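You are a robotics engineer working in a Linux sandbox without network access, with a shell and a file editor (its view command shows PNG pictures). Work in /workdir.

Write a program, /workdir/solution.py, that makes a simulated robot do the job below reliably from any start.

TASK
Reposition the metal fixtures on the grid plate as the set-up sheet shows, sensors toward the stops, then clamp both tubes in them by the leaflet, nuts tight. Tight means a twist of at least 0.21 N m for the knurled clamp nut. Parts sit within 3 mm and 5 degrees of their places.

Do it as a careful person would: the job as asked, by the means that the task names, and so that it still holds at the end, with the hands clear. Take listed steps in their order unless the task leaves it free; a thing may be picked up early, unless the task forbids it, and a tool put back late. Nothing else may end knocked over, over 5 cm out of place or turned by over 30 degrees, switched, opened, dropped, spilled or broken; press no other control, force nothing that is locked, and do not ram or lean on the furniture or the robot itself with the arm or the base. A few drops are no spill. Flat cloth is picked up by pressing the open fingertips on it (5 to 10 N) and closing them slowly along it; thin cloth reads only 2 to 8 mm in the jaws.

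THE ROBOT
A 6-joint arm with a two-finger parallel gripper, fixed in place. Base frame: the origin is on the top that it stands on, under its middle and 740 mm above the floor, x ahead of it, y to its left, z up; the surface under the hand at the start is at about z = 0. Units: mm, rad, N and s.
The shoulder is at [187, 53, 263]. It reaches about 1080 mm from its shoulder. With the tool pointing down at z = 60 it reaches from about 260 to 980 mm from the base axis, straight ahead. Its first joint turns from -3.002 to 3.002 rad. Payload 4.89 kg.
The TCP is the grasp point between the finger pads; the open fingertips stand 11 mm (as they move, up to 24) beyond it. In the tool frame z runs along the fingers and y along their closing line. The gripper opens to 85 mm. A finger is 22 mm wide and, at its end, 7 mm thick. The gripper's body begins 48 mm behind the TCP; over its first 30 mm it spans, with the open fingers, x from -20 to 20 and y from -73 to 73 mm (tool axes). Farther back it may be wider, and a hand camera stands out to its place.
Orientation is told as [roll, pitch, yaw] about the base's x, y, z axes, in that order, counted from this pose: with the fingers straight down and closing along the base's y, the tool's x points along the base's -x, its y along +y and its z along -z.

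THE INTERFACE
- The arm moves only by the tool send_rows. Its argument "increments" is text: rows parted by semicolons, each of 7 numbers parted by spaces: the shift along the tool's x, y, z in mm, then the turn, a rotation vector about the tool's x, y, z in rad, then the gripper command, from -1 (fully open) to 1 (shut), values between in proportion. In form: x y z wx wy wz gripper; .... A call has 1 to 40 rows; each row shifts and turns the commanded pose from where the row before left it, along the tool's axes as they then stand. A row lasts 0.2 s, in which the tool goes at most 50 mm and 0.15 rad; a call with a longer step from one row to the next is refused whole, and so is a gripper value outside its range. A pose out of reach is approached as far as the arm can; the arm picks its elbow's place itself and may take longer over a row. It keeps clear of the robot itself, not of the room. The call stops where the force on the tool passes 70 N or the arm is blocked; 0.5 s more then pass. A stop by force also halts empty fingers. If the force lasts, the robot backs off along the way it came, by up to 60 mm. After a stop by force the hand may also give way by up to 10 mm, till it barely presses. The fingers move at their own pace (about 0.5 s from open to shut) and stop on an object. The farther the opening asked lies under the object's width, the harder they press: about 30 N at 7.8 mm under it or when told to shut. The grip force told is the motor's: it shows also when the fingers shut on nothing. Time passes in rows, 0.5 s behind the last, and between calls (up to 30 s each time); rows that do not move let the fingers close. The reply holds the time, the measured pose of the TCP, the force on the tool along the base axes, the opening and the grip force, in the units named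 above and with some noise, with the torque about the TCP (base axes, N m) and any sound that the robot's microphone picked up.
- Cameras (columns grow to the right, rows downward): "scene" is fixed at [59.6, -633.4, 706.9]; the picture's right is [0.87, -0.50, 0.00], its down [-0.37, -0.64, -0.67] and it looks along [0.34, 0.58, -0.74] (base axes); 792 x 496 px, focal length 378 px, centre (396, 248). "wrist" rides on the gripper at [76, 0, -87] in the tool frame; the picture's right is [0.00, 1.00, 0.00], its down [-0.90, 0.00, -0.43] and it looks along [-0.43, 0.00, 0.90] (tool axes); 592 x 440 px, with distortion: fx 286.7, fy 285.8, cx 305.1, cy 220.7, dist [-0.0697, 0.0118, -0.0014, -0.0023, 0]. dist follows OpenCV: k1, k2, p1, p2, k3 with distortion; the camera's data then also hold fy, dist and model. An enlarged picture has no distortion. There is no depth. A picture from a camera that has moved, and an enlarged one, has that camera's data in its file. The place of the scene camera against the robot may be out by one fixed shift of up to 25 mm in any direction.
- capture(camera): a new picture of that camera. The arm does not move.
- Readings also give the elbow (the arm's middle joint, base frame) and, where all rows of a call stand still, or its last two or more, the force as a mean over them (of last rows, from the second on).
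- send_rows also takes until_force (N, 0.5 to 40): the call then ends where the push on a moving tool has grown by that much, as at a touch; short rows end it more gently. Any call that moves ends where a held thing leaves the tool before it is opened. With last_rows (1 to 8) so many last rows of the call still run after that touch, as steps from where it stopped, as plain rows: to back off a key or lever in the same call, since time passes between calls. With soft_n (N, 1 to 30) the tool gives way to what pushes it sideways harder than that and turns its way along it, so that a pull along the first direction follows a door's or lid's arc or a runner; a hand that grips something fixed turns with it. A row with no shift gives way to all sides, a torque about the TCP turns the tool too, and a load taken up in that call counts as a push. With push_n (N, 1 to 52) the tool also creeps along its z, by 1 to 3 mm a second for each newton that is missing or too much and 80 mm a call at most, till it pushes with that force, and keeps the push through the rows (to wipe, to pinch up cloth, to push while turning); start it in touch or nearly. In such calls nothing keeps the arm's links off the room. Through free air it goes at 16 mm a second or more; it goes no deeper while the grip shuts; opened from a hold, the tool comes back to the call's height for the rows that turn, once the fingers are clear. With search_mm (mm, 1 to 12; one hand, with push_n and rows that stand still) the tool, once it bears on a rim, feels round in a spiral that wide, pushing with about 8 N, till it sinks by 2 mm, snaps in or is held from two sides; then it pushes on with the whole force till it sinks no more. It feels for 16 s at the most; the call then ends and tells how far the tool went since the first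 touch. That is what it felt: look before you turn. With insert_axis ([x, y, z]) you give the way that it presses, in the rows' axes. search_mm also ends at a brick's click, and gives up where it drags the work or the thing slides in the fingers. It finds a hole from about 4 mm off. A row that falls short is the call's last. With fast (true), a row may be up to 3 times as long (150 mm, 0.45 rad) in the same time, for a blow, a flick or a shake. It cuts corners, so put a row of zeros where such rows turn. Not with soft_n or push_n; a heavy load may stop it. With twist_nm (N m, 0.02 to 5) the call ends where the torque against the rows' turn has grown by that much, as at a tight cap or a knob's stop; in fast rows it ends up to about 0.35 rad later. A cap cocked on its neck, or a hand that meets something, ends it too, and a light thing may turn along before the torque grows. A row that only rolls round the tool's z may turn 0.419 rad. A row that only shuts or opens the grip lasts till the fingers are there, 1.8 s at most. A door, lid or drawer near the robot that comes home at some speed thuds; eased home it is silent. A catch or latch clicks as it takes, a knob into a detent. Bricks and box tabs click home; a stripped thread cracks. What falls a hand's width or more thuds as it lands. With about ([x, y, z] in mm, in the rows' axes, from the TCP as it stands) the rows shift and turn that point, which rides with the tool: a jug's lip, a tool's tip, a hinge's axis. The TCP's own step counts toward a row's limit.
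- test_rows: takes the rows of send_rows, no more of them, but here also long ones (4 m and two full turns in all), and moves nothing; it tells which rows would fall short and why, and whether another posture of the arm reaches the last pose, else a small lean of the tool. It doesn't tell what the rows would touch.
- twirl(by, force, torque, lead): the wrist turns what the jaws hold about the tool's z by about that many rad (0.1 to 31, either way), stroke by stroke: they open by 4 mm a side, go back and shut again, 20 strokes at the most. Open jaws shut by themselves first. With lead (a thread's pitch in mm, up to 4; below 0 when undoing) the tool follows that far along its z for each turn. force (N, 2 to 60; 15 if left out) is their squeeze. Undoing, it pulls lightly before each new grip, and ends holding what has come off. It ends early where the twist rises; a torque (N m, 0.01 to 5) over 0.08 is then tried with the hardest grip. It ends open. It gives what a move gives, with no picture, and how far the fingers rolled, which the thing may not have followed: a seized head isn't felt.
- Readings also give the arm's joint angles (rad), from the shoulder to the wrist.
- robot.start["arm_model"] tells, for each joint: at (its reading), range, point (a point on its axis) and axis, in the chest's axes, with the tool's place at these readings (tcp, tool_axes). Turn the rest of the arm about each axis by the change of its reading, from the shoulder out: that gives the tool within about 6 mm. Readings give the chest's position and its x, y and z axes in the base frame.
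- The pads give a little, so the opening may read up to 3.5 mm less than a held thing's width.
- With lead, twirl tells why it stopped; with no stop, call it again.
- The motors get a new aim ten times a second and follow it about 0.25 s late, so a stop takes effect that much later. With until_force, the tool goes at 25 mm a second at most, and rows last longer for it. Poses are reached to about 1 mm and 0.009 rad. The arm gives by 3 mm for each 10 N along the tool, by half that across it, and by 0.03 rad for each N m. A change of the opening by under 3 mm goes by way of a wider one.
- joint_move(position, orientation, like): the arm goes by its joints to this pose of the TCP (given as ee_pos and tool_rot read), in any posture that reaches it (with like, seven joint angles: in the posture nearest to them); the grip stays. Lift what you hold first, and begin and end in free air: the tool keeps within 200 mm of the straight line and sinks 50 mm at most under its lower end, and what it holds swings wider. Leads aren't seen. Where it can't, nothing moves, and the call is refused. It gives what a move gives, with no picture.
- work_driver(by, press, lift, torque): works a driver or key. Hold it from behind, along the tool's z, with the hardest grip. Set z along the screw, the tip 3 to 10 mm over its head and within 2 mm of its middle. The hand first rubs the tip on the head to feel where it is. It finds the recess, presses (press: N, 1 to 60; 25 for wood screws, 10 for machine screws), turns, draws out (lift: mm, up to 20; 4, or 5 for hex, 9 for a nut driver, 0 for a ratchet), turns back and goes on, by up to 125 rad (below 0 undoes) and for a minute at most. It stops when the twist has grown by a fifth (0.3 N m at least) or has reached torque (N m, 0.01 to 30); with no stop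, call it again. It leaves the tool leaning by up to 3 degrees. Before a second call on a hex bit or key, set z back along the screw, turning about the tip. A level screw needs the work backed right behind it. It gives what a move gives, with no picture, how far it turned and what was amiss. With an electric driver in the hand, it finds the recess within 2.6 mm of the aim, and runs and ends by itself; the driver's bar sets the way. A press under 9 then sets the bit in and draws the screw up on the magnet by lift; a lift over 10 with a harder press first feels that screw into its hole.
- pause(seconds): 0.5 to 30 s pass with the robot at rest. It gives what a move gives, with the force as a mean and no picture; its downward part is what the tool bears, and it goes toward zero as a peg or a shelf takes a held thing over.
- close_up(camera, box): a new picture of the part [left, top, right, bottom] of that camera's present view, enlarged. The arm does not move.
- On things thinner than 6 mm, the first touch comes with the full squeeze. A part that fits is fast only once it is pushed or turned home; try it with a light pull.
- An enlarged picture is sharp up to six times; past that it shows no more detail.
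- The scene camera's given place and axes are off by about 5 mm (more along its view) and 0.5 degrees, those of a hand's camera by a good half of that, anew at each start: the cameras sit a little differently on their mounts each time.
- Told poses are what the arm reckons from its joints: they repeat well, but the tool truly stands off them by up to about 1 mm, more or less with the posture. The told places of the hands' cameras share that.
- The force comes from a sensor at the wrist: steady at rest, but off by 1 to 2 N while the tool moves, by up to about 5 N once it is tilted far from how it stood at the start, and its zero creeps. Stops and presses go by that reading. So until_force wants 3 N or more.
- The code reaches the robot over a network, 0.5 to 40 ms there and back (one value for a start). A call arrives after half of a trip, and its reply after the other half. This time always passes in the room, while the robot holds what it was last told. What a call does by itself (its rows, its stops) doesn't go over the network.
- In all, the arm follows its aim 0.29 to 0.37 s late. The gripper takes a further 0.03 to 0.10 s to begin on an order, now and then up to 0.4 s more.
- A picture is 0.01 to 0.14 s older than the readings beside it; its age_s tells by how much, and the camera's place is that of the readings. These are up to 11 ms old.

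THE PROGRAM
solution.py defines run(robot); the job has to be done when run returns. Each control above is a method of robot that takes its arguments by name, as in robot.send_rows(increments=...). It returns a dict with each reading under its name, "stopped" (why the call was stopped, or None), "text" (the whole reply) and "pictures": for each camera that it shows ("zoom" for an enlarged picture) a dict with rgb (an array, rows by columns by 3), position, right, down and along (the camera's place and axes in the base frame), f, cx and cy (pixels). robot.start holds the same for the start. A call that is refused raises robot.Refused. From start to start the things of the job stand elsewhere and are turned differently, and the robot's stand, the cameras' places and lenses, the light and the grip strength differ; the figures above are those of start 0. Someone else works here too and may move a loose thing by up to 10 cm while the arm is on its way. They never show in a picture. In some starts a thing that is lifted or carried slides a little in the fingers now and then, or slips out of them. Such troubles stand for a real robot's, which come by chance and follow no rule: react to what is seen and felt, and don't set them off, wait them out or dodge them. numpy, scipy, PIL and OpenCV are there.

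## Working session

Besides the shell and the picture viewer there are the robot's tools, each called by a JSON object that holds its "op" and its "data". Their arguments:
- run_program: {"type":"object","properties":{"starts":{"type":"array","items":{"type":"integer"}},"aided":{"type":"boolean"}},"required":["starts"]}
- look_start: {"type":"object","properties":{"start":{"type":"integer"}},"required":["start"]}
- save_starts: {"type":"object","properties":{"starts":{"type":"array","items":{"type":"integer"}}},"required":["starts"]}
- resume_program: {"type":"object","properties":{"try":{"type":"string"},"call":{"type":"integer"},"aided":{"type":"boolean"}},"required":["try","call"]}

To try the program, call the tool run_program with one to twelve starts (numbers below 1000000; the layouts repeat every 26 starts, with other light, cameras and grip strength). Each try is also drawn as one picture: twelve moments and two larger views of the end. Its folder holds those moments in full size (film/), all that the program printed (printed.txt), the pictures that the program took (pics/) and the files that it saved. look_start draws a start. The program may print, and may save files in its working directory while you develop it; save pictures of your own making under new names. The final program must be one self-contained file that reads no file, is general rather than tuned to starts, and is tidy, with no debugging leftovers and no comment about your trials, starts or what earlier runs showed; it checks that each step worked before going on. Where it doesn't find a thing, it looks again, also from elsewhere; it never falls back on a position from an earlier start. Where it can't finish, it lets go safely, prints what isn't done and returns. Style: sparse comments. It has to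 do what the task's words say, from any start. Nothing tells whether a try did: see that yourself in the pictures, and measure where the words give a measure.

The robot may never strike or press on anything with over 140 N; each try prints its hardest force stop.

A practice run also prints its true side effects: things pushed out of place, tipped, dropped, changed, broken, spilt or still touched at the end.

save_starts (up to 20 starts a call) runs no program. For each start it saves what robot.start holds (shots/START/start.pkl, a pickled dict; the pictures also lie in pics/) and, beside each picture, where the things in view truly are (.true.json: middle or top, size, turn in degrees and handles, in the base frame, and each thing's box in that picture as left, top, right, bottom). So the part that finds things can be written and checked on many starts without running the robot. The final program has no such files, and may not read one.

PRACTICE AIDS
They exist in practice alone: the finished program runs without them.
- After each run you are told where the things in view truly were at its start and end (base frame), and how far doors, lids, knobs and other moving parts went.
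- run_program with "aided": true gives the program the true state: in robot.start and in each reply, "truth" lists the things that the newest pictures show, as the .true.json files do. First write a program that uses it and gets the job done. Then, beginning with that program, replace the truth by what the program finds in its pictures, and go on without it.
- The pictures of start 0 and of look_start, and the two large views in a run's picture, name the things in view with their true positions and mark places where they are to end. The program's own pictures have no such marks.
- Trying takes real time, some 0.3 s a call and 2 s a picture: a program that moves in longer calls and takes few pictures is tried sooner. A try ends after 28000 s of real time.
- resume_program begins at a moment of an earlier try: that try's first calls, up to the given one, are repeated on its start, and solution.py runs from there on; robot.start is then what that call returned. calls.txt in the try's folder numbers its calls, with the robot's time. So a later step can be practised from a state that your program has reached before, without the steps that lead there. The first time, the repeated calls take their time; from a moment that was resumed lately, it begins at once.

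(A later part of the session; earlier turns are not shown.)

```bash
cd /workdir && ./build && cat src/d_arm.py src/h_look.py
```

```text
1877 solution.py
# ---------------------------------------------------------------- moving

GIVE = 0.35  # mm for each N


def line(start, end, step=40.0, angle=0.13):
    way, swing = end[:3, 3] - start[:3, 3], turn_of(end @ inverse(start))
    count = max(1, int(np.ceil(max(norm(way) / step, norm(swing) / angle))))
    return [nudged(start, np.r_[way, swing] * (i + 1) / count) for i in range(count)]


class Arm:
    def __init__(self, robot):
        self.robot = robot
        self.reach = Kinematics(robot.start)
        self.grip = -1.0
        self.load = join()
        self.read(robot.start)
        self.lose_track()

    def read(self, reply):
        self.reply = reply
        self.tool = pose(reply["ee_pos"], Rotation.from_euler("xyz", reply["tool_rot"]).as_matrix() @ pointing_down())
        self.force = np.array(reply["contact_force"], float)
        self.width = reply["width"]

    def boxes(self, T, width=85.0):
        hand = placed(T, join(finger_boxes(width), PALM))
        solved = self.reach.solve(T)
        if solved is None:
            return hand
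        _, elbow, first, second, third = solved[1]
        return join(hand, bar(0.5 * (elbow + first), first, 36), bar(first, second, 44), bar(second, third, 44))

    def gap(self, T, obstacles, cap=30.0):
        width = 85.0 if self.grip == -1 else self.width
        return clearance(join(self.boxes(T, width), placed(T, self.load)), obstacles, cap)

    def lose_track(self, pushed_by=0.0):
        self.aim, self.doubt = shifted(self.tool, -pushed_by), np.full(6, 4.0)

    def trim(self):
        """Draws the estimate of the commanded pose toward a reading in free air; readings scatter about it."""
        gain = self.doubt / (self.doubt + 1)
        self.aim = nudged(self.aim, gain * np.r_[(self.tool - self.aim)[:3, 3], turn_of(self.tool @ inverse(self.aim))])
        self.doubt = gain + 0.01

    def follow(self, poses, rest=0, **options):
        """Goes through the poses, a row each. False if it was stopped or fell short."""
        poses = list(poses) or [self.aim]
        poses += poses[-1:] * rest
        for first in range(0, len(poses), 40):
            rows, start = [], self.aim
            for T in poses[first:first + 40]:
                step = inverse(self.aim) @ T
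                rows.append(" ".join(f"{v:.6f}" for v in (*step[:3, 3], *turn_of(step), self.grip)))
                self.aim = T
            self.read(self.robot.send_rows(increments="; ".join(rows), **options))
            trace("rows", len(rows), options, self.tool[:3, 3], (self.tool - self.aim)[:3, 3], self.force, self.width, self.reply["stopped"], extra(self.reply))  # DEV
            stopped = self.reply["stopped"] or "out of reach" in self.reply["text"]
            if stopped and "until_force" in options:
                way = unit((self.aim - start)[:3, 3])
                self.aim = shifted(self.aim, way * (way @ (self.tool - self.aim)[:3, 3]))
                self.doubt[:3] += way ** 2
            if "push_n" in options:
                self.lose_track(GIVE * self.force)
            elif norm((self.tool - self.aim)[:3, 3]) > 4 or (stopped and not options):
                self.lose_track()
            if stopped:
                return False
        return True

    def why_stopped(self):
        return "it slipped out" if "left the tool" in self.reply["text"] else "a move was stopped"

    def feel(self, shift, force, step=3.0):
        """A guarded move. False if it met something."""
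        return self.follow(line(self.aim, shifted(self.aim, shift), step), until_force=force)

    def glide(self, T):
        for _ in range(3):
            if not self.follow(line(self.aim, T, 20.0)):
                raise Mishap(self.why_stopped())
            self.trim()
            if norm((self.aim - T)[:3, 3]) < 1.3:
                break

    def set_width(self, width):
        self.grip = float(np.clip(1 - width / 42.5, -1, 1))
        self.follow([], rest=1)

    def route(self, start, end, obstacles, margin=14.0):
        """The lowest path that rises, swings about the base and sinks clear of the obstacles."""
        a, b = self.reach.coordinates(start), self.reach.coordinates(end)
        if a is None or b is None:
            return None
        ends = [min(margin, self.gap(T, obstacles)) - 1.5 for T in (start, end)]
        spare = next((s for s in (-0.5, -1, -2, -4, -8) if self.reach.joints(start, s + 0.2) is not None), -16)
        for rise, least_swing in itertools.product((0, 20, 40, 60, 80, 100, 130, 160, 200, 250, 310), (-np.pi, -1.8)):
            up, over = a.copy(), b.copy()
            for corner in (up, over):
                corner[0], corner[2] = max(corner[0], least_swing), max(corner[2], min(a[2], b[2]) + rise)
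            path = []
            for leg, least, slack in (((up, over), margin, -0.5), ((a, up), ends[0], spare), ((over, b), ends[1], -0.5)):
                poses = self.reach.sweep(*leg)
                if not all(self.reach.joints(T, slack) is not None and self.gap(T, obstacles, margin + 1) > least
                           for T in poses):
                    break
                path.append(poses[1::2] + poses[-1:])
            else:
                return path[1] + path[0] + path[2]
        return None

    def travel(self, T, obstacles):
        start, path = self.aim, self.route(self.aim, T, obstacles)
        if path is None:
            via = self.reach.pose_at((-1.0, 420, 300, 0, np.pi / 2, 0))
            legs = self.route(start, via, obstacles), self.route(via, T, obstacles)
            if None in legs:
                raise NoPath("there is no clear path")
            path = legs[0] + legs[1]
        if inject(self, path): raise Mishap("dropped on purpose")  # DEV
        if not self.follow(path, rest=2):
            mishap = Mishap(self.why_stopped())
            if "blocked" in self.reply["text"]:
                reached = np.argmin([norm((T - self.tool)[:3, 3]) for T in path])
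                self.follow(line(self.aim, ([start, start] + path)[reached], 20.0))
            raise mishap
        self.trim()


# ---------------------------------------------------------------- looking round

SURVEY = [(-370, 50), (-190, 70), (0, 70), (200, 70), (400, 70), (400, -170), (200, -170), (0, -170), (-200, -170)]
WIDER_SURVEY = [(-400, -60), (-300, 120), (-100, 140), (100, 140), (300, 140), (480, 0), (480, -260), (300, -300),
                (300, -60), (100, -60), (100, -300), (-100, -300), (-100, -60)]
SEARCH_ORDER = ("stop", "sensor", "nut", "vee", "strap", "tube", "washer")


class Scout:
    """Takes the hand camera about and keeps the bench's record up to date."""

    def __init__(self, robot, arm):
        self.robot, self.arm = robot, arm
        self.eyes = Eyes(robot, arm)
        self.bench = None

    def look(self, target, distance, radius=None, toward=Z, unseen=UNSEEN, **wishes):
        """A list with the view of a target, or an empty one if no station can be reached."""
        obstacles = join(unseen, self.bench.boxes() if self.bench else ROBOT_FOOT)
        for T in itertools.islice(self.eyes.stations(target, distance, toward, obstacles, **wishes), 6):
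            try:
                self.arm.travel(T, obstacles)
                return [self.eyes.take(target, radius)]
            except NoPath:
                continue
            except Mishap:
                break
        return []

    def find_plate(self):
        views = [View(p) for p in self.robot.start["pictures"].values()]
        fits = [fit_grid(v.on_level(dots, PLATE_TOP)) for v in views for dots in [dark_dots(v)]]
        for angle in (-0.6, 0.0, -1.2, 0.6, 1.2):
            if max(count for _, count, _ in fits) < 12:
                fits += [fit_grid(v.on_level(dark_dots(v), PLATE_TOP)) for v in self.look(turn(Z * angle) @ X * 420, 480)]
        plate = max(fits, key=lambda fit: fit[1] + 3 * fit[2])[0]
        views = []
        for _ in range(3):
            if plate is None:
                break
            for roll, x, y in ((-2.2, -130, 50), (-0.7, 130, 50), (0.8, 130, -50), (2.3, -130, -50)):
                views += self.look(apply(plate, (x, y, PLATE_TOP)), 420, roll=roll)
            plate, _, lead = fit_grid(np.vstack([HOLES[:0]] + [v.on_level(dark_dots(v), PLATE_TOP) for v in views]))
            if lead >= 2:
                self.eyes.mount_error, plate = calibrate(views, plate)
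                self.bench = Bench(facing_front(plate, views))
                self.eyes.grey = plate_colour(views, plate)
                trace("plate", self.bench.plate[:3, 3], np.degrees(turn_of(self.bench.plate)), self.eyes.mount_error[:3, 3], self.eyes.grey)  # DEV
                for view in views:
                    view.grey = self.eyes.grey
                return views
        raise Failed("the grid plate is not found")

    def sweep(self, spots):
        return [view for x, y in spots for view in self.look(apply(self.bench.plate, (x, y, 10)), 470, 196)]

    def survey(self):
        views = self.find_plate() + self.sweep(SURVEY)
        bench = self.bench
        bench.things += find_cards(views, bench.plate)
        self.take_stock(views, ("rack",) + SEARCH_ORDER)
        if any(len(bench.of_kind(kind)) < COUNT[kind] for kind in COUNT):
            self.take_stock(self.sweep(WIDER_SURVEY) + views, SEARCH_ORDER)

    def take_stock(self, views, kinds, gone=(), middle=None, half=680):
        """Adds the things that are missing from the record and that the views show."""
        bench = self.bench
        middle = bench.plate[:3, 3] if middle is None else middle
        for kind in kinds:
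            missing = COUNT.get(kind, 1) - len(bench.of_kind(kind))
            if missing:
                hints = [t.pose for t in gone if t.kind == kind]
                for score, thing in bench.search(views, kind, middle, half, missing, hints):
                    trace("found", kind, score, apply(inverse(bench.plate), thing.middle), thing.pose[2, :3])  # DEV
                    if score > LIKELY:
                        thing.steady = settle_down(thing)
                        bench.things.append(thing)

    def strike_off_moved(self, views):
        """Takes the loose things off the record that the views don't bear out, and gives them."""
        bench, moved = self.bench, []
        for thing in bench.of_kind(*COUNT):
            others = bench.boxes(thing)
            top = thing.middle[None] + Z * 3
            clear = showing([v for v in views if not hidden(top, v.eye, others)[0]], thing.middle, 3)
            if len(clear) > 1 and not thing.installed:
                seen = refine(clear, thing.kind, thing.pose, others)
                if agreement(clear, thing.kind, seen, others) < LIKELY:
                    moved.append(thing)
        bench.things = [t for t in bench.things if t not in moved]
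        trace("moved", [(t.kind, t.middle) for t in moved])  # DEV
        return moved

    def find_again(self, kind, lost=None):
        """Searches for a missing thing, first about where it was last, and for what it has pushed aside."""
        def search(*area):
            gone = self.strike_off_moved(views) + [lost] * bool(lost)
            self.take_stock(views, [k for k in SEARCH_ORDER if k == kind or any(t.kind == k for t in gone)], gone, *area)

        views = []
        if lost:
            near = lost.middle * (1, 1, 0) + Z * 20
            for _ in range(3):
                views += self.look(near, 380, 160, unseen=UNSEEN_PARTS, apart=[v.eye for v in views])
            search(near, 170)
        for spots in (SURVEY, WIDER_SURVEY):
            if len(self.bench.of_kind(kind)) < COUNT[kind]:
                views += self.sweep(spots)
                search()

    def measure(self, thing, views, loose):
        others = self.bench.boxes(thing)
        T = refine(views, thing.kind, thing.pose, others, loose=loose)
        score = agreement(views, thing.kind, T, others)
        trace("measure", thing.kind, [v.n for v in views], score, apply(T, thing.shape.middle) - thing.middle, np.degrees(turn_of(T @ inverse(thing.pose))))  # DEV
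        note(views, thing.kind, thing.pose, T, others)  # DEV
        if score < LIKELY:
            self.bench.refuted.append(Thing(thing.kind, thing.pose))
            raise Mishap("it is not seen where it should be")
        thing.pose = T

    def inspect(self, thing, views):
        """Measures a thing from two sides."""
        screens = apply(thing.pose, thing.shape.points[::8]) + Z * 3, self.bench.boxes(thing)
        for _ in range(2 - len(views)):
            views = views + self.look(thing.middle, 190 + 1.2 * thing.shape.radius, thing.shape.radius + 15,
                                      unseen=join(), apart=[v.eye for v in views], screens=screens)
        self.measure(thing, views, RESTING)
        thing.steady = settle_down(thing)
```

```bash
cd /workdir && cat src/g_plan.py src/e_world.py
```

```text
# ---------------------------------------------------------------- choosing grasps

# closing axis, width, point between the pads, how far the fingertips may pass it, drawback
GRIPS = {
    "vee": [(X, 20, (0, 0, 16), (10, 6, 0), 0.0), (Y, 52, (0, 0, 18), (12, 8, 4, 0), 0.3)],
    "stop": [(X, 20, (0, 0, 44), (12, 8, 4, 0), 0.0), (Y, 34, (0, 0, 44), (12, 8, 4, 0), 0.15),
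             (Y, 34, (0, 0, 31), (8, 4, 0), 0.0), (Y, 34, (0, 0, 56), (8, 4), 0.6)],
    "sensor": [(Y, 28, (0, 0, 44), (12, 8, 4, 0), 0.15), (Y, 28, (0, 0, 31), (8, 4, 0), 0.1),
               (X, 20, (0, 0, 54), (5, 0), 0.9), (X, 20, (0, 0, 60), (10, 5), 0.9), (X, 20, (0, 0, 15), (10, 4), 0.7)],
    "tube": [(Y, 25, (x, 0, 0), (10, 5), abs(x) / 50) for x in (0, -15, 15, -40, 40)],
    "strap": [(axis, width, (0, y, 6), (11, 4, 0, -2.5), abs(y) / 40)
              for axis, width in ((X, 22), (Z, 12)) for y in (0, 15, 30, 45)],
    "washer": [(Y, 24, (0, 0, 0), (2.8, 1.4), 0.0)],
    "nut": [(Y, 32, (0, 0, 13.5), (9, 4), 0.0)],
}
STEEPEST = {"tube": 0.4, "strap": 0.4, "washer": 0.1, "nut": 0.03}
HOVER = 65.0


class Grasp:
    def __init__(self, tool, width, depth, drawback):
        self.tool, self.width, self.depth = tool, width, depth
        self.cost = drawback + 0.03 * (12 - depth)


@functools.lru_cache(None)
def grasps(kind):
    """Poses of the tool in a part's frame."""
    found = []
    for axis, width, point, depths, drawback in GRIPS[kind]:
        hand = join(finger_boxes(width + 5), PALM)
        sides, offsets = ((1,), (0, -8, 8)) if kind in ("washer", "nut") else ((1, -1), (0,))
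        for angle, side, depth, offset in itertools.product(np.arange(48) * np.pi / 24, sides, depths, offsets):
            along = turn(axis * angle) @ (X if axis[2] else -Z)
            axes = np.c_[np.cross(axis * side, along), axis * side, along]
            T = pose(point + axes @ (offset, 0, depth - fingertip(width)), axes)
            if clearance(placed(T, hand), SHAPES[kind].boxes, 3.0) > 1.5:
                found.append(Grasp(T, width, depth, drawback + 0.08 * abs(offset)))
    return found


@functools.lru_cache(None)
def variants(kind):
    """The turns that leave a part looking the same."""
    spins = [pose(axes=turn(ROUND[kind] * k * np.pi / 12)) for k in range(24)] if kind in ROUND else [pose()]
    return np.array([spin @ s for spin in spins for s in SHAPES[kind].symmetry])


def tilt(tools):
    return np.arccos(np.clip(-tools[..., 2, 2], -1, 1))


class Move:
    """pick: the tool's pose in the part's frame as the fingers close; end: where the part is put."""

    def __init__(self, grasp, pick, end):
        self.grasp, self.pick, self.end = grasp, pick, end
        self.final = False


class Planner:
    """Plans the next move of one thing, with the others as obstacles."""

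    def __init__(self, arm, bench, thing):
        self.arm, self.bench, self.thing = arm, bench, thing
        self.obstacles = bench.boxes(thing)

    def room(self, T, width, opening):
        fingers = clearance(placed(T, join(finger_boxes(opening), finger_boxes(width)[::3])), self.obstacles, 6.0)
        return fingers if fingers < 0 else min(fingers, clearance(self.arm.boxes(T)[6:], self.obstacles, 11.0) - 5)

    def best_tool(self, tools, width, bound=np.inf, steepest=1.1):
        """The cost and index of the best tool pose that is in reach and has room."""
        rated = []
        costs = tilt(tools) * (0.6 + tilt(tools)) + 3 * np.abs(tools[:, 2, 1])
        lowest = tools[:, 2, 3] + fingertip(width) * tools[:, 2, 2] - np.abs(tools[:, 2, :2]) @ (11, width / 2)
        for i in np.flatnonzero((tilt(tools) < steepest) & (np.abs(tools[:, 2, 1]) < 0.5) & (costs < bound) & (lowest > 0.7)):
            q = self.arm.reach.joints(tools[i])
            if q is not None and self.arm.reach.joints(shifted(tools[i], Z * (HOVER + 30))) is not None:
                strain = 0.02 * abs(q[5]) + 0.3 * ramp(abs(q[5]), 2.7, 3.0) + 0.4 * ramp(q[2], 0.45, 0.2)
                rated.append((costs[i] + strain, i))
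        best = bound, None
        for cost, i in sorted(rated):
            if cost >= best[0]:
                break
            aside = self.room(shifted(tools[i], Z * 5), width, width + 6)
            if aside > 0.7 and self.room(tools[i], width, width + 6) > 0.7:
                best = min(best, (cost + 0.7 * ramp(aside, 5, 0.7), i), key=lambda item: item[0])
        return best

    def picks(self, skew):
        """Each grasp with the poses of the tool that lead to it. In a skewed grip the part tips to meet the pads."""
        pads = pose(Z * 18)
        skews = np.array([pads @ pose(axes=turn(X * angle)) @ inverse(pads) for angle in {skew, -skew}])
        turns = variants(self.thing.kind)[:, None]
        return [(grasp, (turns @ grasp.tool @ skews).reshape(-1, 4, 4)) for grasp in grasps(self.thing.kind)
                if grasp.depth - skew * grasp.width / 2 >= -2.5]

    def transfer(self, start, ends, skew=0.0, steepest=1.1):
        """The best single move from a pose to one of the ends, if there is any."""
        ends = np.concatenate([end @ variants(self.thing.kind) for end in ends])
        options = []
        for grasp, picks in self.picks(skew):
            first, last = tilt(start @ picks).min(), tilt(ends @ grasp.tool).min()
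            if first < 1.1 and last < steepest:
                options.append((grasp.cost + last * (0.6 + last), first * (0.6 + first), grasp, picks))
        bound, move = np.inf, None
        for later, sooner, grasp, picks in sorted(options, key=lambda item: item[0] + item[1]):
            if later + sooner >= bound - 0.1:
                break
            pick_cost, i = self.best_tool(start @ picks, grasp.width, bound - later)
            if i is not None:
                put_cost, j = self.best_tool(ends @ grasp.tool, grasp.width, bound - grasp.cost - pick_cost, steepest)
                if j is not None:
                    bound, move = grasp.cost + pick_cost + put_cost, Move(grasp, picks[i], ends[j])
        return move

    def free_spots(self):
        """Points on the bench with room about them and in easy reach, the best first."""
        def rating(spot):
            away = (spot - self.arm.reach.root)[:2]
            free = clearance(placed(pose(spot), box(1, 1, (1, 2))), self.obstacles[1:], self.thing.shape.radius + 60)
            return free - 0.25 * max(abs(norm(away) - 600) - 80, 0) - 100 * max(-1.2 - np.arctan2(away[1], away[0]), 0)
        spots = [(x, y, 0) for x in range(-180, 451, 45) for y in range(-250, 31, 40)]
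        return sorted(apply(self.bench.plate, spots), key=rating, reverse=True)

    def stopovers(self, rest):
        """Free places to set the thing down for a new grip; an upright fixture goes into spare holes."""
        plate, shape = self.bench.plate, self.thing.shape
        if rest is shape.rests[0] and self.thing.kind in FIXTURES:
            others = join(placed(plate, STUD_BOXES), *[t.boxes for t in self.bench.things if t is not self.thing])
            places = [plate @ pose((x, -100, PLATE_TOP), turn(Z * np.pi / 2)) for x in (-180, -20, 20, 180)]
            places += [plate @ pose((x, y, PLATE_TOP)) for x in (-200, 200) for y in (-80, 0)]
            places.sort(key=lambda T: -round(clearance(placed(T, shape.boxes), others, 90.0)))
            return [T @ pose(axes=turn(Z * yaw)) for T in places[:4] for yaw in (0, np.pi)]
        rest = shifted(rest, -apply(rest, shape.middle) * (1, 1, 0))
        first, *spots = self.free_spots()
        yaws = 1 if abs(rest[2, :3] @ ROUND.get(self.thing.kind, 0 * Z)) > 0.99 else 8
        places = [pose(spot, turn(Z * yaw * np.pi / 4)) @ rest for yaw in range(yaws)
                  for spot in (first, next(s for s in spots if norm(s - first) > 130))]
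        return [T for T in places if clearance(placed(T, shape.boxes), self.obstacles[1:]) > 20] or places[::2]

    def next_move(self, start, goal):
        """A move to the goal or, failing that, to a stopover from which it is easier."""
        kind, rests = self.thing.kind, self.thing.shape.rests
        upright = self.stopovers(rests[0])
        ups = (start @ variants(kind))[:, 2, :3]
        for skew in (0.0, 0.12, 0.24):
            if all(self.best_tool(start @ picks, grasp.width)[1] is None for grasp, picks in self.picks(skew)):
                continue
            move = self.transfer(start, [goal], skew, STEEPEST.get(kind, 1.1))
            if move:
                move.final = True
                return move
            move = self.transfer(start, upright, skew)
            for rest in sorted(rests[1:], key=lambda T: -(ups @ T[2, :3]).max()):
                if move is None:
                    useful = [T for T in self.stopovers(rest) if self.transfer(T, upright)]
                    move = self.transfer(start, useful, skew) if useful else None
            if move:
                return move
        return None

    def rough_grip(self):
        """For a thing that no proper grasp reaches: a pose of the open fingers about it, and their opening."""
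        thing = self.thing
        tips = np.r_[thing.middle[:2], max(thing.shape.lowest(thing.pose) + 2, thing.middle[2] - 10)]
        tools = [pose(tips + Z * 11 * abs(lean), pointing_down(yaw * np.pi / 12, lean)) @ pose(-Z * fingertip(20))
                 for yaw in range(24) for lean in (0, -0.2, 0.2, -0.4, 0.4, -0.6, 0.6)]
        for width in (36, 44, 52, 60, 68):
            hand = join(finger_boxes(width + 5), PALM)
            about = [T for T in tools if clearance(placed(T, hand), thing.boxes, 3.0) > 1.5]
            index = self.best_tool(np.array(about), width)[1] if about else None
            if index is not None:
                return about[index], width + 6
        return None

    def dragging(self, goal):
        """For a hemmed-in thing: a pose of the shut fingers over its top, and a shift that frees it or may."""
        thing, beside = self.thing, self.obstacles[1:]
        top = np.r_[thing.middle[:2], apply(thing.pose, thing.shape.corners)[:, 2].max() + fingertip(0) + 3]
        tools = np.array([pose(top, pointing_down(yaw, lean)) for lean in (0, 0.25, -0.25)
                          for yaw in turn_of(self.bench.plate)[2] + np.arange(12) * np.pi / 6])

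        def gap(shift):
            return clearance(placed(pose(shift + Z * 6), thing.body), beside)

        ways = []
        for shift in np.vstack([circle(r, 16) for r in (12, 24, 48, 80)]) @ self.bench.plate[:3, :3].T:
            free = [T for T in tools if all(self.room(shifted(T, shift * k / 3), 0, 0) > 1 for k in (3, 2, 1))]
            index = self.best_tool(np.array(free), 0)[1] if free else None
            if index is not None:
                squeeze = min(gap(0 * Z), 1) - 2 - min(gap(shift * k / 8) for k in range(1, 9))
                ways.append((0.1 * norm(shift) - gap(shift) + 30 * (squeeze > 0) + 3 * max(squeeze, 0), free[index], shift))
        if not ways:
            raise Mishap("there is no room to grip it")
        ways.sort(key=lambda way: way[0])
        return next((way for way in ways[:12] if self.next_move(shifted(thing.pose, way[2]), goal)), ways[0])[1:]


# ---------------------------------------------------------------- what is known about the bench

SURE, LIKELY = 0.8, 0.5
PERCHES = [30.0, 43.0, 54.0, 68.0, 80.0]


@functools.lru_cache(None)
def leaning(kind):
    """Poses of a thing that leans on something."""
    shape = SHAPES[kind]
    step = min(12 / shape.radius, 0.4)
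    return [shape.resting(pose(axes=turn(axis * k * step)) @ rest) for rest in shape.rests
            for axis in ((Y,) if kind == "tube" else (X, -X, Y, -Y)) for k in (1, 2, 3, 4) if k * step < 0.85]


def distinct(found, count):
    """The best of the (agreement, thing) pairs that don't overlap."""
    best = []
    for score, thing in sorted(found, key=lambda item: -item[0]):
        if len(best) < count and all(clearance(thing.boxes, other.boxes) > -3 for _, other in best):
            best.append((score, thing))
    return best


def settle_down(thing):
    """Lays a thing exactly on the surface that it seems to rest on. False if it leans on something."""
    shape, T = thing.shape, thing.pose
    if thing.kind in ROUND and abs(T[2, :3] @ ROUND[thing.kind]) < 0.995:
        axis = ROUND[thing.kind]
        T = thing.pose = T @ pose(axes=turn(axis * np.arctan2(-T[2, 1], T[2, :3] @ np.cross(axis, Y))))
    up = max((rest[2, :3] @ s[:3, :3] for rest in shape.rests for s in variants(thing.kind)), key=lambda u: u @ T[2, :3])
    lean = np.cross(T[:3, :3] @ up, Z)
    axes = turn(lean) @ T[:3, :3]
    T = pose(thing.middle - axes @ shape.middle, axes)
    levels = [0.0, PLATE_TOP] + [PLATE_TOP - PIN] * bool(thing.kind in FIXTURES and up[2] > 0.99)
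    level = min(levels, key=lambda z: abs(z - shape.lowest(T)))
    if norm(lean) * shape.radius > 3.0 or abs(level - shape.lowest(T)) > 3.0:
        return False
    thing.pose = shape.resting(T, level)
    return True


class Bench:
    def __init__(self, plate):
        self.plate = plate
        self.things = []
        self.refuted = []

    def boxes(self, *without, studs=True):
        fixed = join(BACK_FRAME, PLATE_BOX, TAB_BOXES, STUD_BOXES if studs else join())
        return join(BENCH, ROBOT_FOOT, placed(self.plate, fixed), *[t.boxes for t in self.things if t not in without])

    def of_kind(self, *kinds):
        return [t for t in self.things if t.kind in kinds]

    def levels(self, kind, spot, window):
        x, y, _ = np.abs(apply(inverse(self.plate), spot))
        if kind not in COUNT:
            return [0.0]
        levels = [0.0] if x > PLATE_HALF[0] - window or y > PLATE_HALF[1] - window else []
        if kind == "tube" or (x < PLATE_HALF[0] + window and y < PLATE_HALF[1] + window):
            levels.append(PLATE_TOP)
        return levels

    def chances(self, kind, grid):
        """How much the colour of a kind counts at each point of a grid."""
        def under(*boxes):
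            return hidden(grid.reshape(-1, 3) * (1, 1, 0), Z * 1e6, join(*boxes)).reshape(grid.shape[:2])

        weight = 1.0 * under(placed(self.plate, WORK_AREA))
        weight[under(ROBOT_FOOT[:1], *[t.boxes for t in self.of_kind("card")])] = 0
        if kind in ("tube", "washer", "rack"):
            steel = under(placed(self.plate, PLATE_BOX), *[t.boxes for t in self.of_kind("rack") if kind != "tube"])
            weight[ndimage.binary_dilation(steel | (weight == 0), iterations=2)] *= 0.2
        return weight

    def candidate(self, views, kind, T):
        """A guessed pose fitted to the views, as (agreement, thing)."""
        others = self.boxes()
        solid = self.boxes(*(self.of_kind("rack", "vee") if kind == "tube" else ()), studs=kind not in THREADED)
        thing = Thing(kind, T)
        views = showing(views, thing.middle, 4)
        alike = join(*[t.boxes for t in self.of_kind(kind, "card")])
        if clearance(thing.body, solid) < -10 or all(
                hidden(thing.middle + 150 * unit(thing.middle - v.eye)[None], v.eye, alike)[0] for v in views):
            return 0.0, thing
        thing.pose = refine(views, kind, T, others, loose=RESTING if kind in COUNT else LEVELLED)
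        if clearance(thing.body, solid) < -7:
            return 0.0, thing
        if kind == "tube" and agreement(views, kind, thing.pose, others) > 0.7:
            thing.pose = slide_to_ends(views, thing.pose, others)
        refuted = sum(t.kind == kind and distance(kind, t.pose, thing.pose) < 8 for t in self.refuted)
        return agreement(views, kind, thing.pose, others) * 0.75 ** refuted, thing

    def search(self, views, kind, middle, half, count, hints=()):
        """The likeliest things of a kind in a square about the middle, as (agreement, thing)."""
        window = 50.0
        grid = level_grid(np.r_[middle[:2], 30.0 if kind in FIXTURES else 12.0], half, 4.0)
        spots = list(colour_spots(views, kind, grid, self.chances(kind, grid), window))
        found, tried = [self.candidate(views, kind, T) for T in hints], []

        def sure():
            return [thing for score, thing in distinct(found, count) if score > SURE]

        def try_out(spot, rests, levels, number):
            for _, T in guesses(showing(views, spot, 3), kind, spot, rests, levels, window, number):
                if all(distance(kind, T, other) > 4 for other in tried):
                    tried.append(T)
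                    found.append(self.candidate(views, kind, T))
                    if DEBUG and found[-1][0] > 0.6: print(kind, len(rests), round(found[-1][0], 2), found[-1][1].middle, found[-1][1].pose[2, :3])  # DEV

        for spot in spots:
            if len(sure()) < count:
                try_out(spot, SHAPES[kind].rests, self.levels(kind, spot, window), 6)
        unexplained = [s for s in spots if all(norm(s - t.middle) > t.shape.radius for t in sure() + self.of_kind(kind))]
        for spot in unexplained[:3]:
            if len(sure()) < count and kind in COUNT:
                try_out(spot, leaning(kind), [0.0, PLATE_TOP], 10)
                try_out(spot, SHAPES[kind].rests, PERCHES, 6)
        return distinct(found, count)
```

{"op": "run_program", "data": {"starts": [11,17], "aided": true}}

```text
start 11: the program ran to its end; ended at 1373 s after 589 calls; force stops 0; side effects: none; picture: runs/020_start11/film.png
truly, at the start (base frame, mm): vee fixture middle [385.0, 4.0, 30.0], turned -135.0 degrees; vee fixture middle [640.0, -251.0, 30.0], turned -135.0 degrees; vee fixture middle [442.0, 60.0, 30.0], turned -135.0 degrees; vee fixture middle [696.0, -194.0, 30.0], turned -135.0 degrees; end stop middle [470.0, 88.0, 43.0], turned -135.0 degrees; end stop middle [725.0, -166.0, 43.0], turned -135.0 degrees; sensor post middle [312.0, -192.0, 38.0], turned -78.0 degrees; sensor post middle [773.0, -336.0, 38.0], turned 61.0 degrees; cut tube middle [277.0, 168.0, 31.0], turned 45.0 degrees; cut tube middle [317.0, 136.0, 31.0], turned 45.0 degrees; clamp strap middle [856.0, -444.0, 10.0], turned -3.0 degrees; thick washer middle [807.0, -192.0, 4.0], turned -144.0 degrees; clamp strap middle [579.0, -512.0, 10.0],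 turned 114.0 degrees; thick washer middle [591.0, -379.0, 4.0], turned 177.0 degrees; knurled clamp nut middle [495.0, -394.0, 10.0], turned 60.0 degrees; knurled clamp nut middle [685.0, -444.0, 10.0], turned -162.0 degrees
truly, at the end (base frame, mm): vee fixture middle [442.0, -81.0, 30.0], turned -45.0 degrees; vee fixture middle [555.0, -194.0, 30.0], turned -45.0 degrees; vee fixture middle [499.0, -25.0, 30.0], turned 135.0 degrees; vee fixture middle [612.0, -138.0, 30.0], turned 135.0 degrees; end stop middle [470.0, 3.0, 43.0], turned -45.0 degrees; end stop middle [413.0, -53.0, 43.0], turned 135.0 degrees; sensor post middle [580.0, -219.0, 43.0], turned -45.0 degrees; sensor post middle [636.0, -162.0, 43.0], turned -45.0 degrees; cut tube middle [493.0, -133.0, 55.0], turned -45.0 degrees; cut tube middle [549.0, -75.0, 55.0], turned 135.0 degrees; clamp strap middle [555.0, -138.0, 70.0], turned 135.0 degrees; thick washer middle [555.0, -138.0, 84.0], turned -144.0 degrees; clamp strap middle [498.0, -81.0, 70.0], turned 135.0 degrees; thick washer middle [499.0, -81.0, 84.0], turned -150.0 degrees; knurled clamp nut middle [499.0, -81.0, 98.0], turned -24.0 degrees; knurled clamp nut middle [555.0, -138.0, 98.0], turned 107.0 degrees
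vee: dropped on purpose
vee: dropped on purpose
vee: it has to be laid down elsewhere for a proper grip
stop: dropped on purpose
tube: dropped on purpose
strap: dropped on purpose
strap: dropped on purpose
strap: dropped on purpose
strap: dropped on purpose
strap: dropped on purpose
washer: dropped on purpose

start 17: the program ran to its end; ended at 1295 s after 495 calls; force stops 0; side effects: none; picture: runs/020_start17/film.png
truly, at the start (base frame, mm): vee fixture middle [421.0, -32.0, 30.0], turned -135.0 degrees; vee fixture middle [675.0, -286.0, 30.0], turned -135.0 degrees; vee fixture middle [477.0, 25.0, 30.0], turned -135.0 degrees; vee fixture middle [732.0, -230.0, 30.0], turned -135.0 degrees; end stop middle [506.0, 53.0, 43.0], turned -135.0 degrees; end stop middle [760.0, -202.0, 43.0], turned -135.0 degrees; sensor post middle [405.0, 77.0, 17.0], turned -77.0 degrees; sensor post middle [769.0, -348.0, 38.0], turned 81.0 degrees; cut tube middle [313.0, 133.0, 31.0], turned 45.0 degrees; cut tube middle [353.0, 101.0, 31.0], turned 45.0 degrees; clamp strap middle [758.0, -140.0, 10.0], turned -133.0 degrees; thick washer middle [723.0, -451.0, 4.0], turned 30.0 degrees; clamp strap middle [883.0, -437.0, 10.0], turned 128.0 degrees; thick washer middle [551.0, -443.0, 4.0], turned 118.0 degrees; knurled clamp nut middle [599.0, -493.0, 10.0], turned 138.0 degrees; knurled clamp nut middle [749.0, -564.0, 10.0], turned -72.0 degrees
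truly, at the end (base frame, mm): vee fixture middle [478.0, -117.0, 30.0], turned -45.0 degrees; vee fixture middle [590.0, -230.0, 30.0], turned -45.0 degrees; vee fixture middle [534.0, -60.0, 30.0], turned 135.0 degrees; vee fixture middle [647.0, -173.0, 30.0], turned 135.0 degrees; end stop middle [506.0, -32.0, 43.0], turned -45.0 degrees; end stop middle [449.0, -88.0, 43.0], turned -45.0 degrees; sensor post middle [615.0, -255.0, 43.0], turned -45.0 degrees; sensor post middle [672.0, -198.0, 43.0], turned -45.0 degrees; cut tube middle [528.0, -167.0, 55.0], turned -45.0 degrees; cut tube middle [584.0, -111.0, 55.0], turned -45.0 degrees; clamp strap middle [534.0, -116.0, 70.0], turned -45.0 degrees; thick washer middle [591.0, -173.0, 84.0], turned 45.0 degrees; clamp strap middle [591.0, -173.0, 70.0], turned -45.0 degrees; thick washer middle [535.0, -117.0, 84.0], turned 146.0 degrees; knurled clamp nut middle [534.0, -117.0, 98.0], turned 66.0 degrees; knurled clamp nut middle [590.0, -173.0, 98.0], turned -169.0 degrees
vee: dropped on purpose
stop: dropped on purpose
stop: dropped on purpose
strap: dropped on purpose
strap: dropped on purpose
strap: dropped on purpose
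washer: it is not seen where it should be
```

```bash
cd /workdir && grep -h "MISHAP\|blocked\|passed its limit\|INJECT" runs/020_start17/log.txt | cut -c1-150
```

```text
  109 INJECT vee 14 17
  112 MISHAP dropped on purpose
  127 INJECT stop 10 17
  130 MISHAP dropped on purpose
  132 INJECT stop 6 15
  160 INJECT stop 15 23
  165 MISHAP dropped on purpose
  435 INJECT strap 20 20
  439 MISHAP dropped on purpose
  482 INJECT strap 2 4
  485 MISHAP dropped on purpose
  539 INJECT strap 10 28
  543 MISHAP dropped on purpose
  609 MISHAP it is not seen where it should be
```

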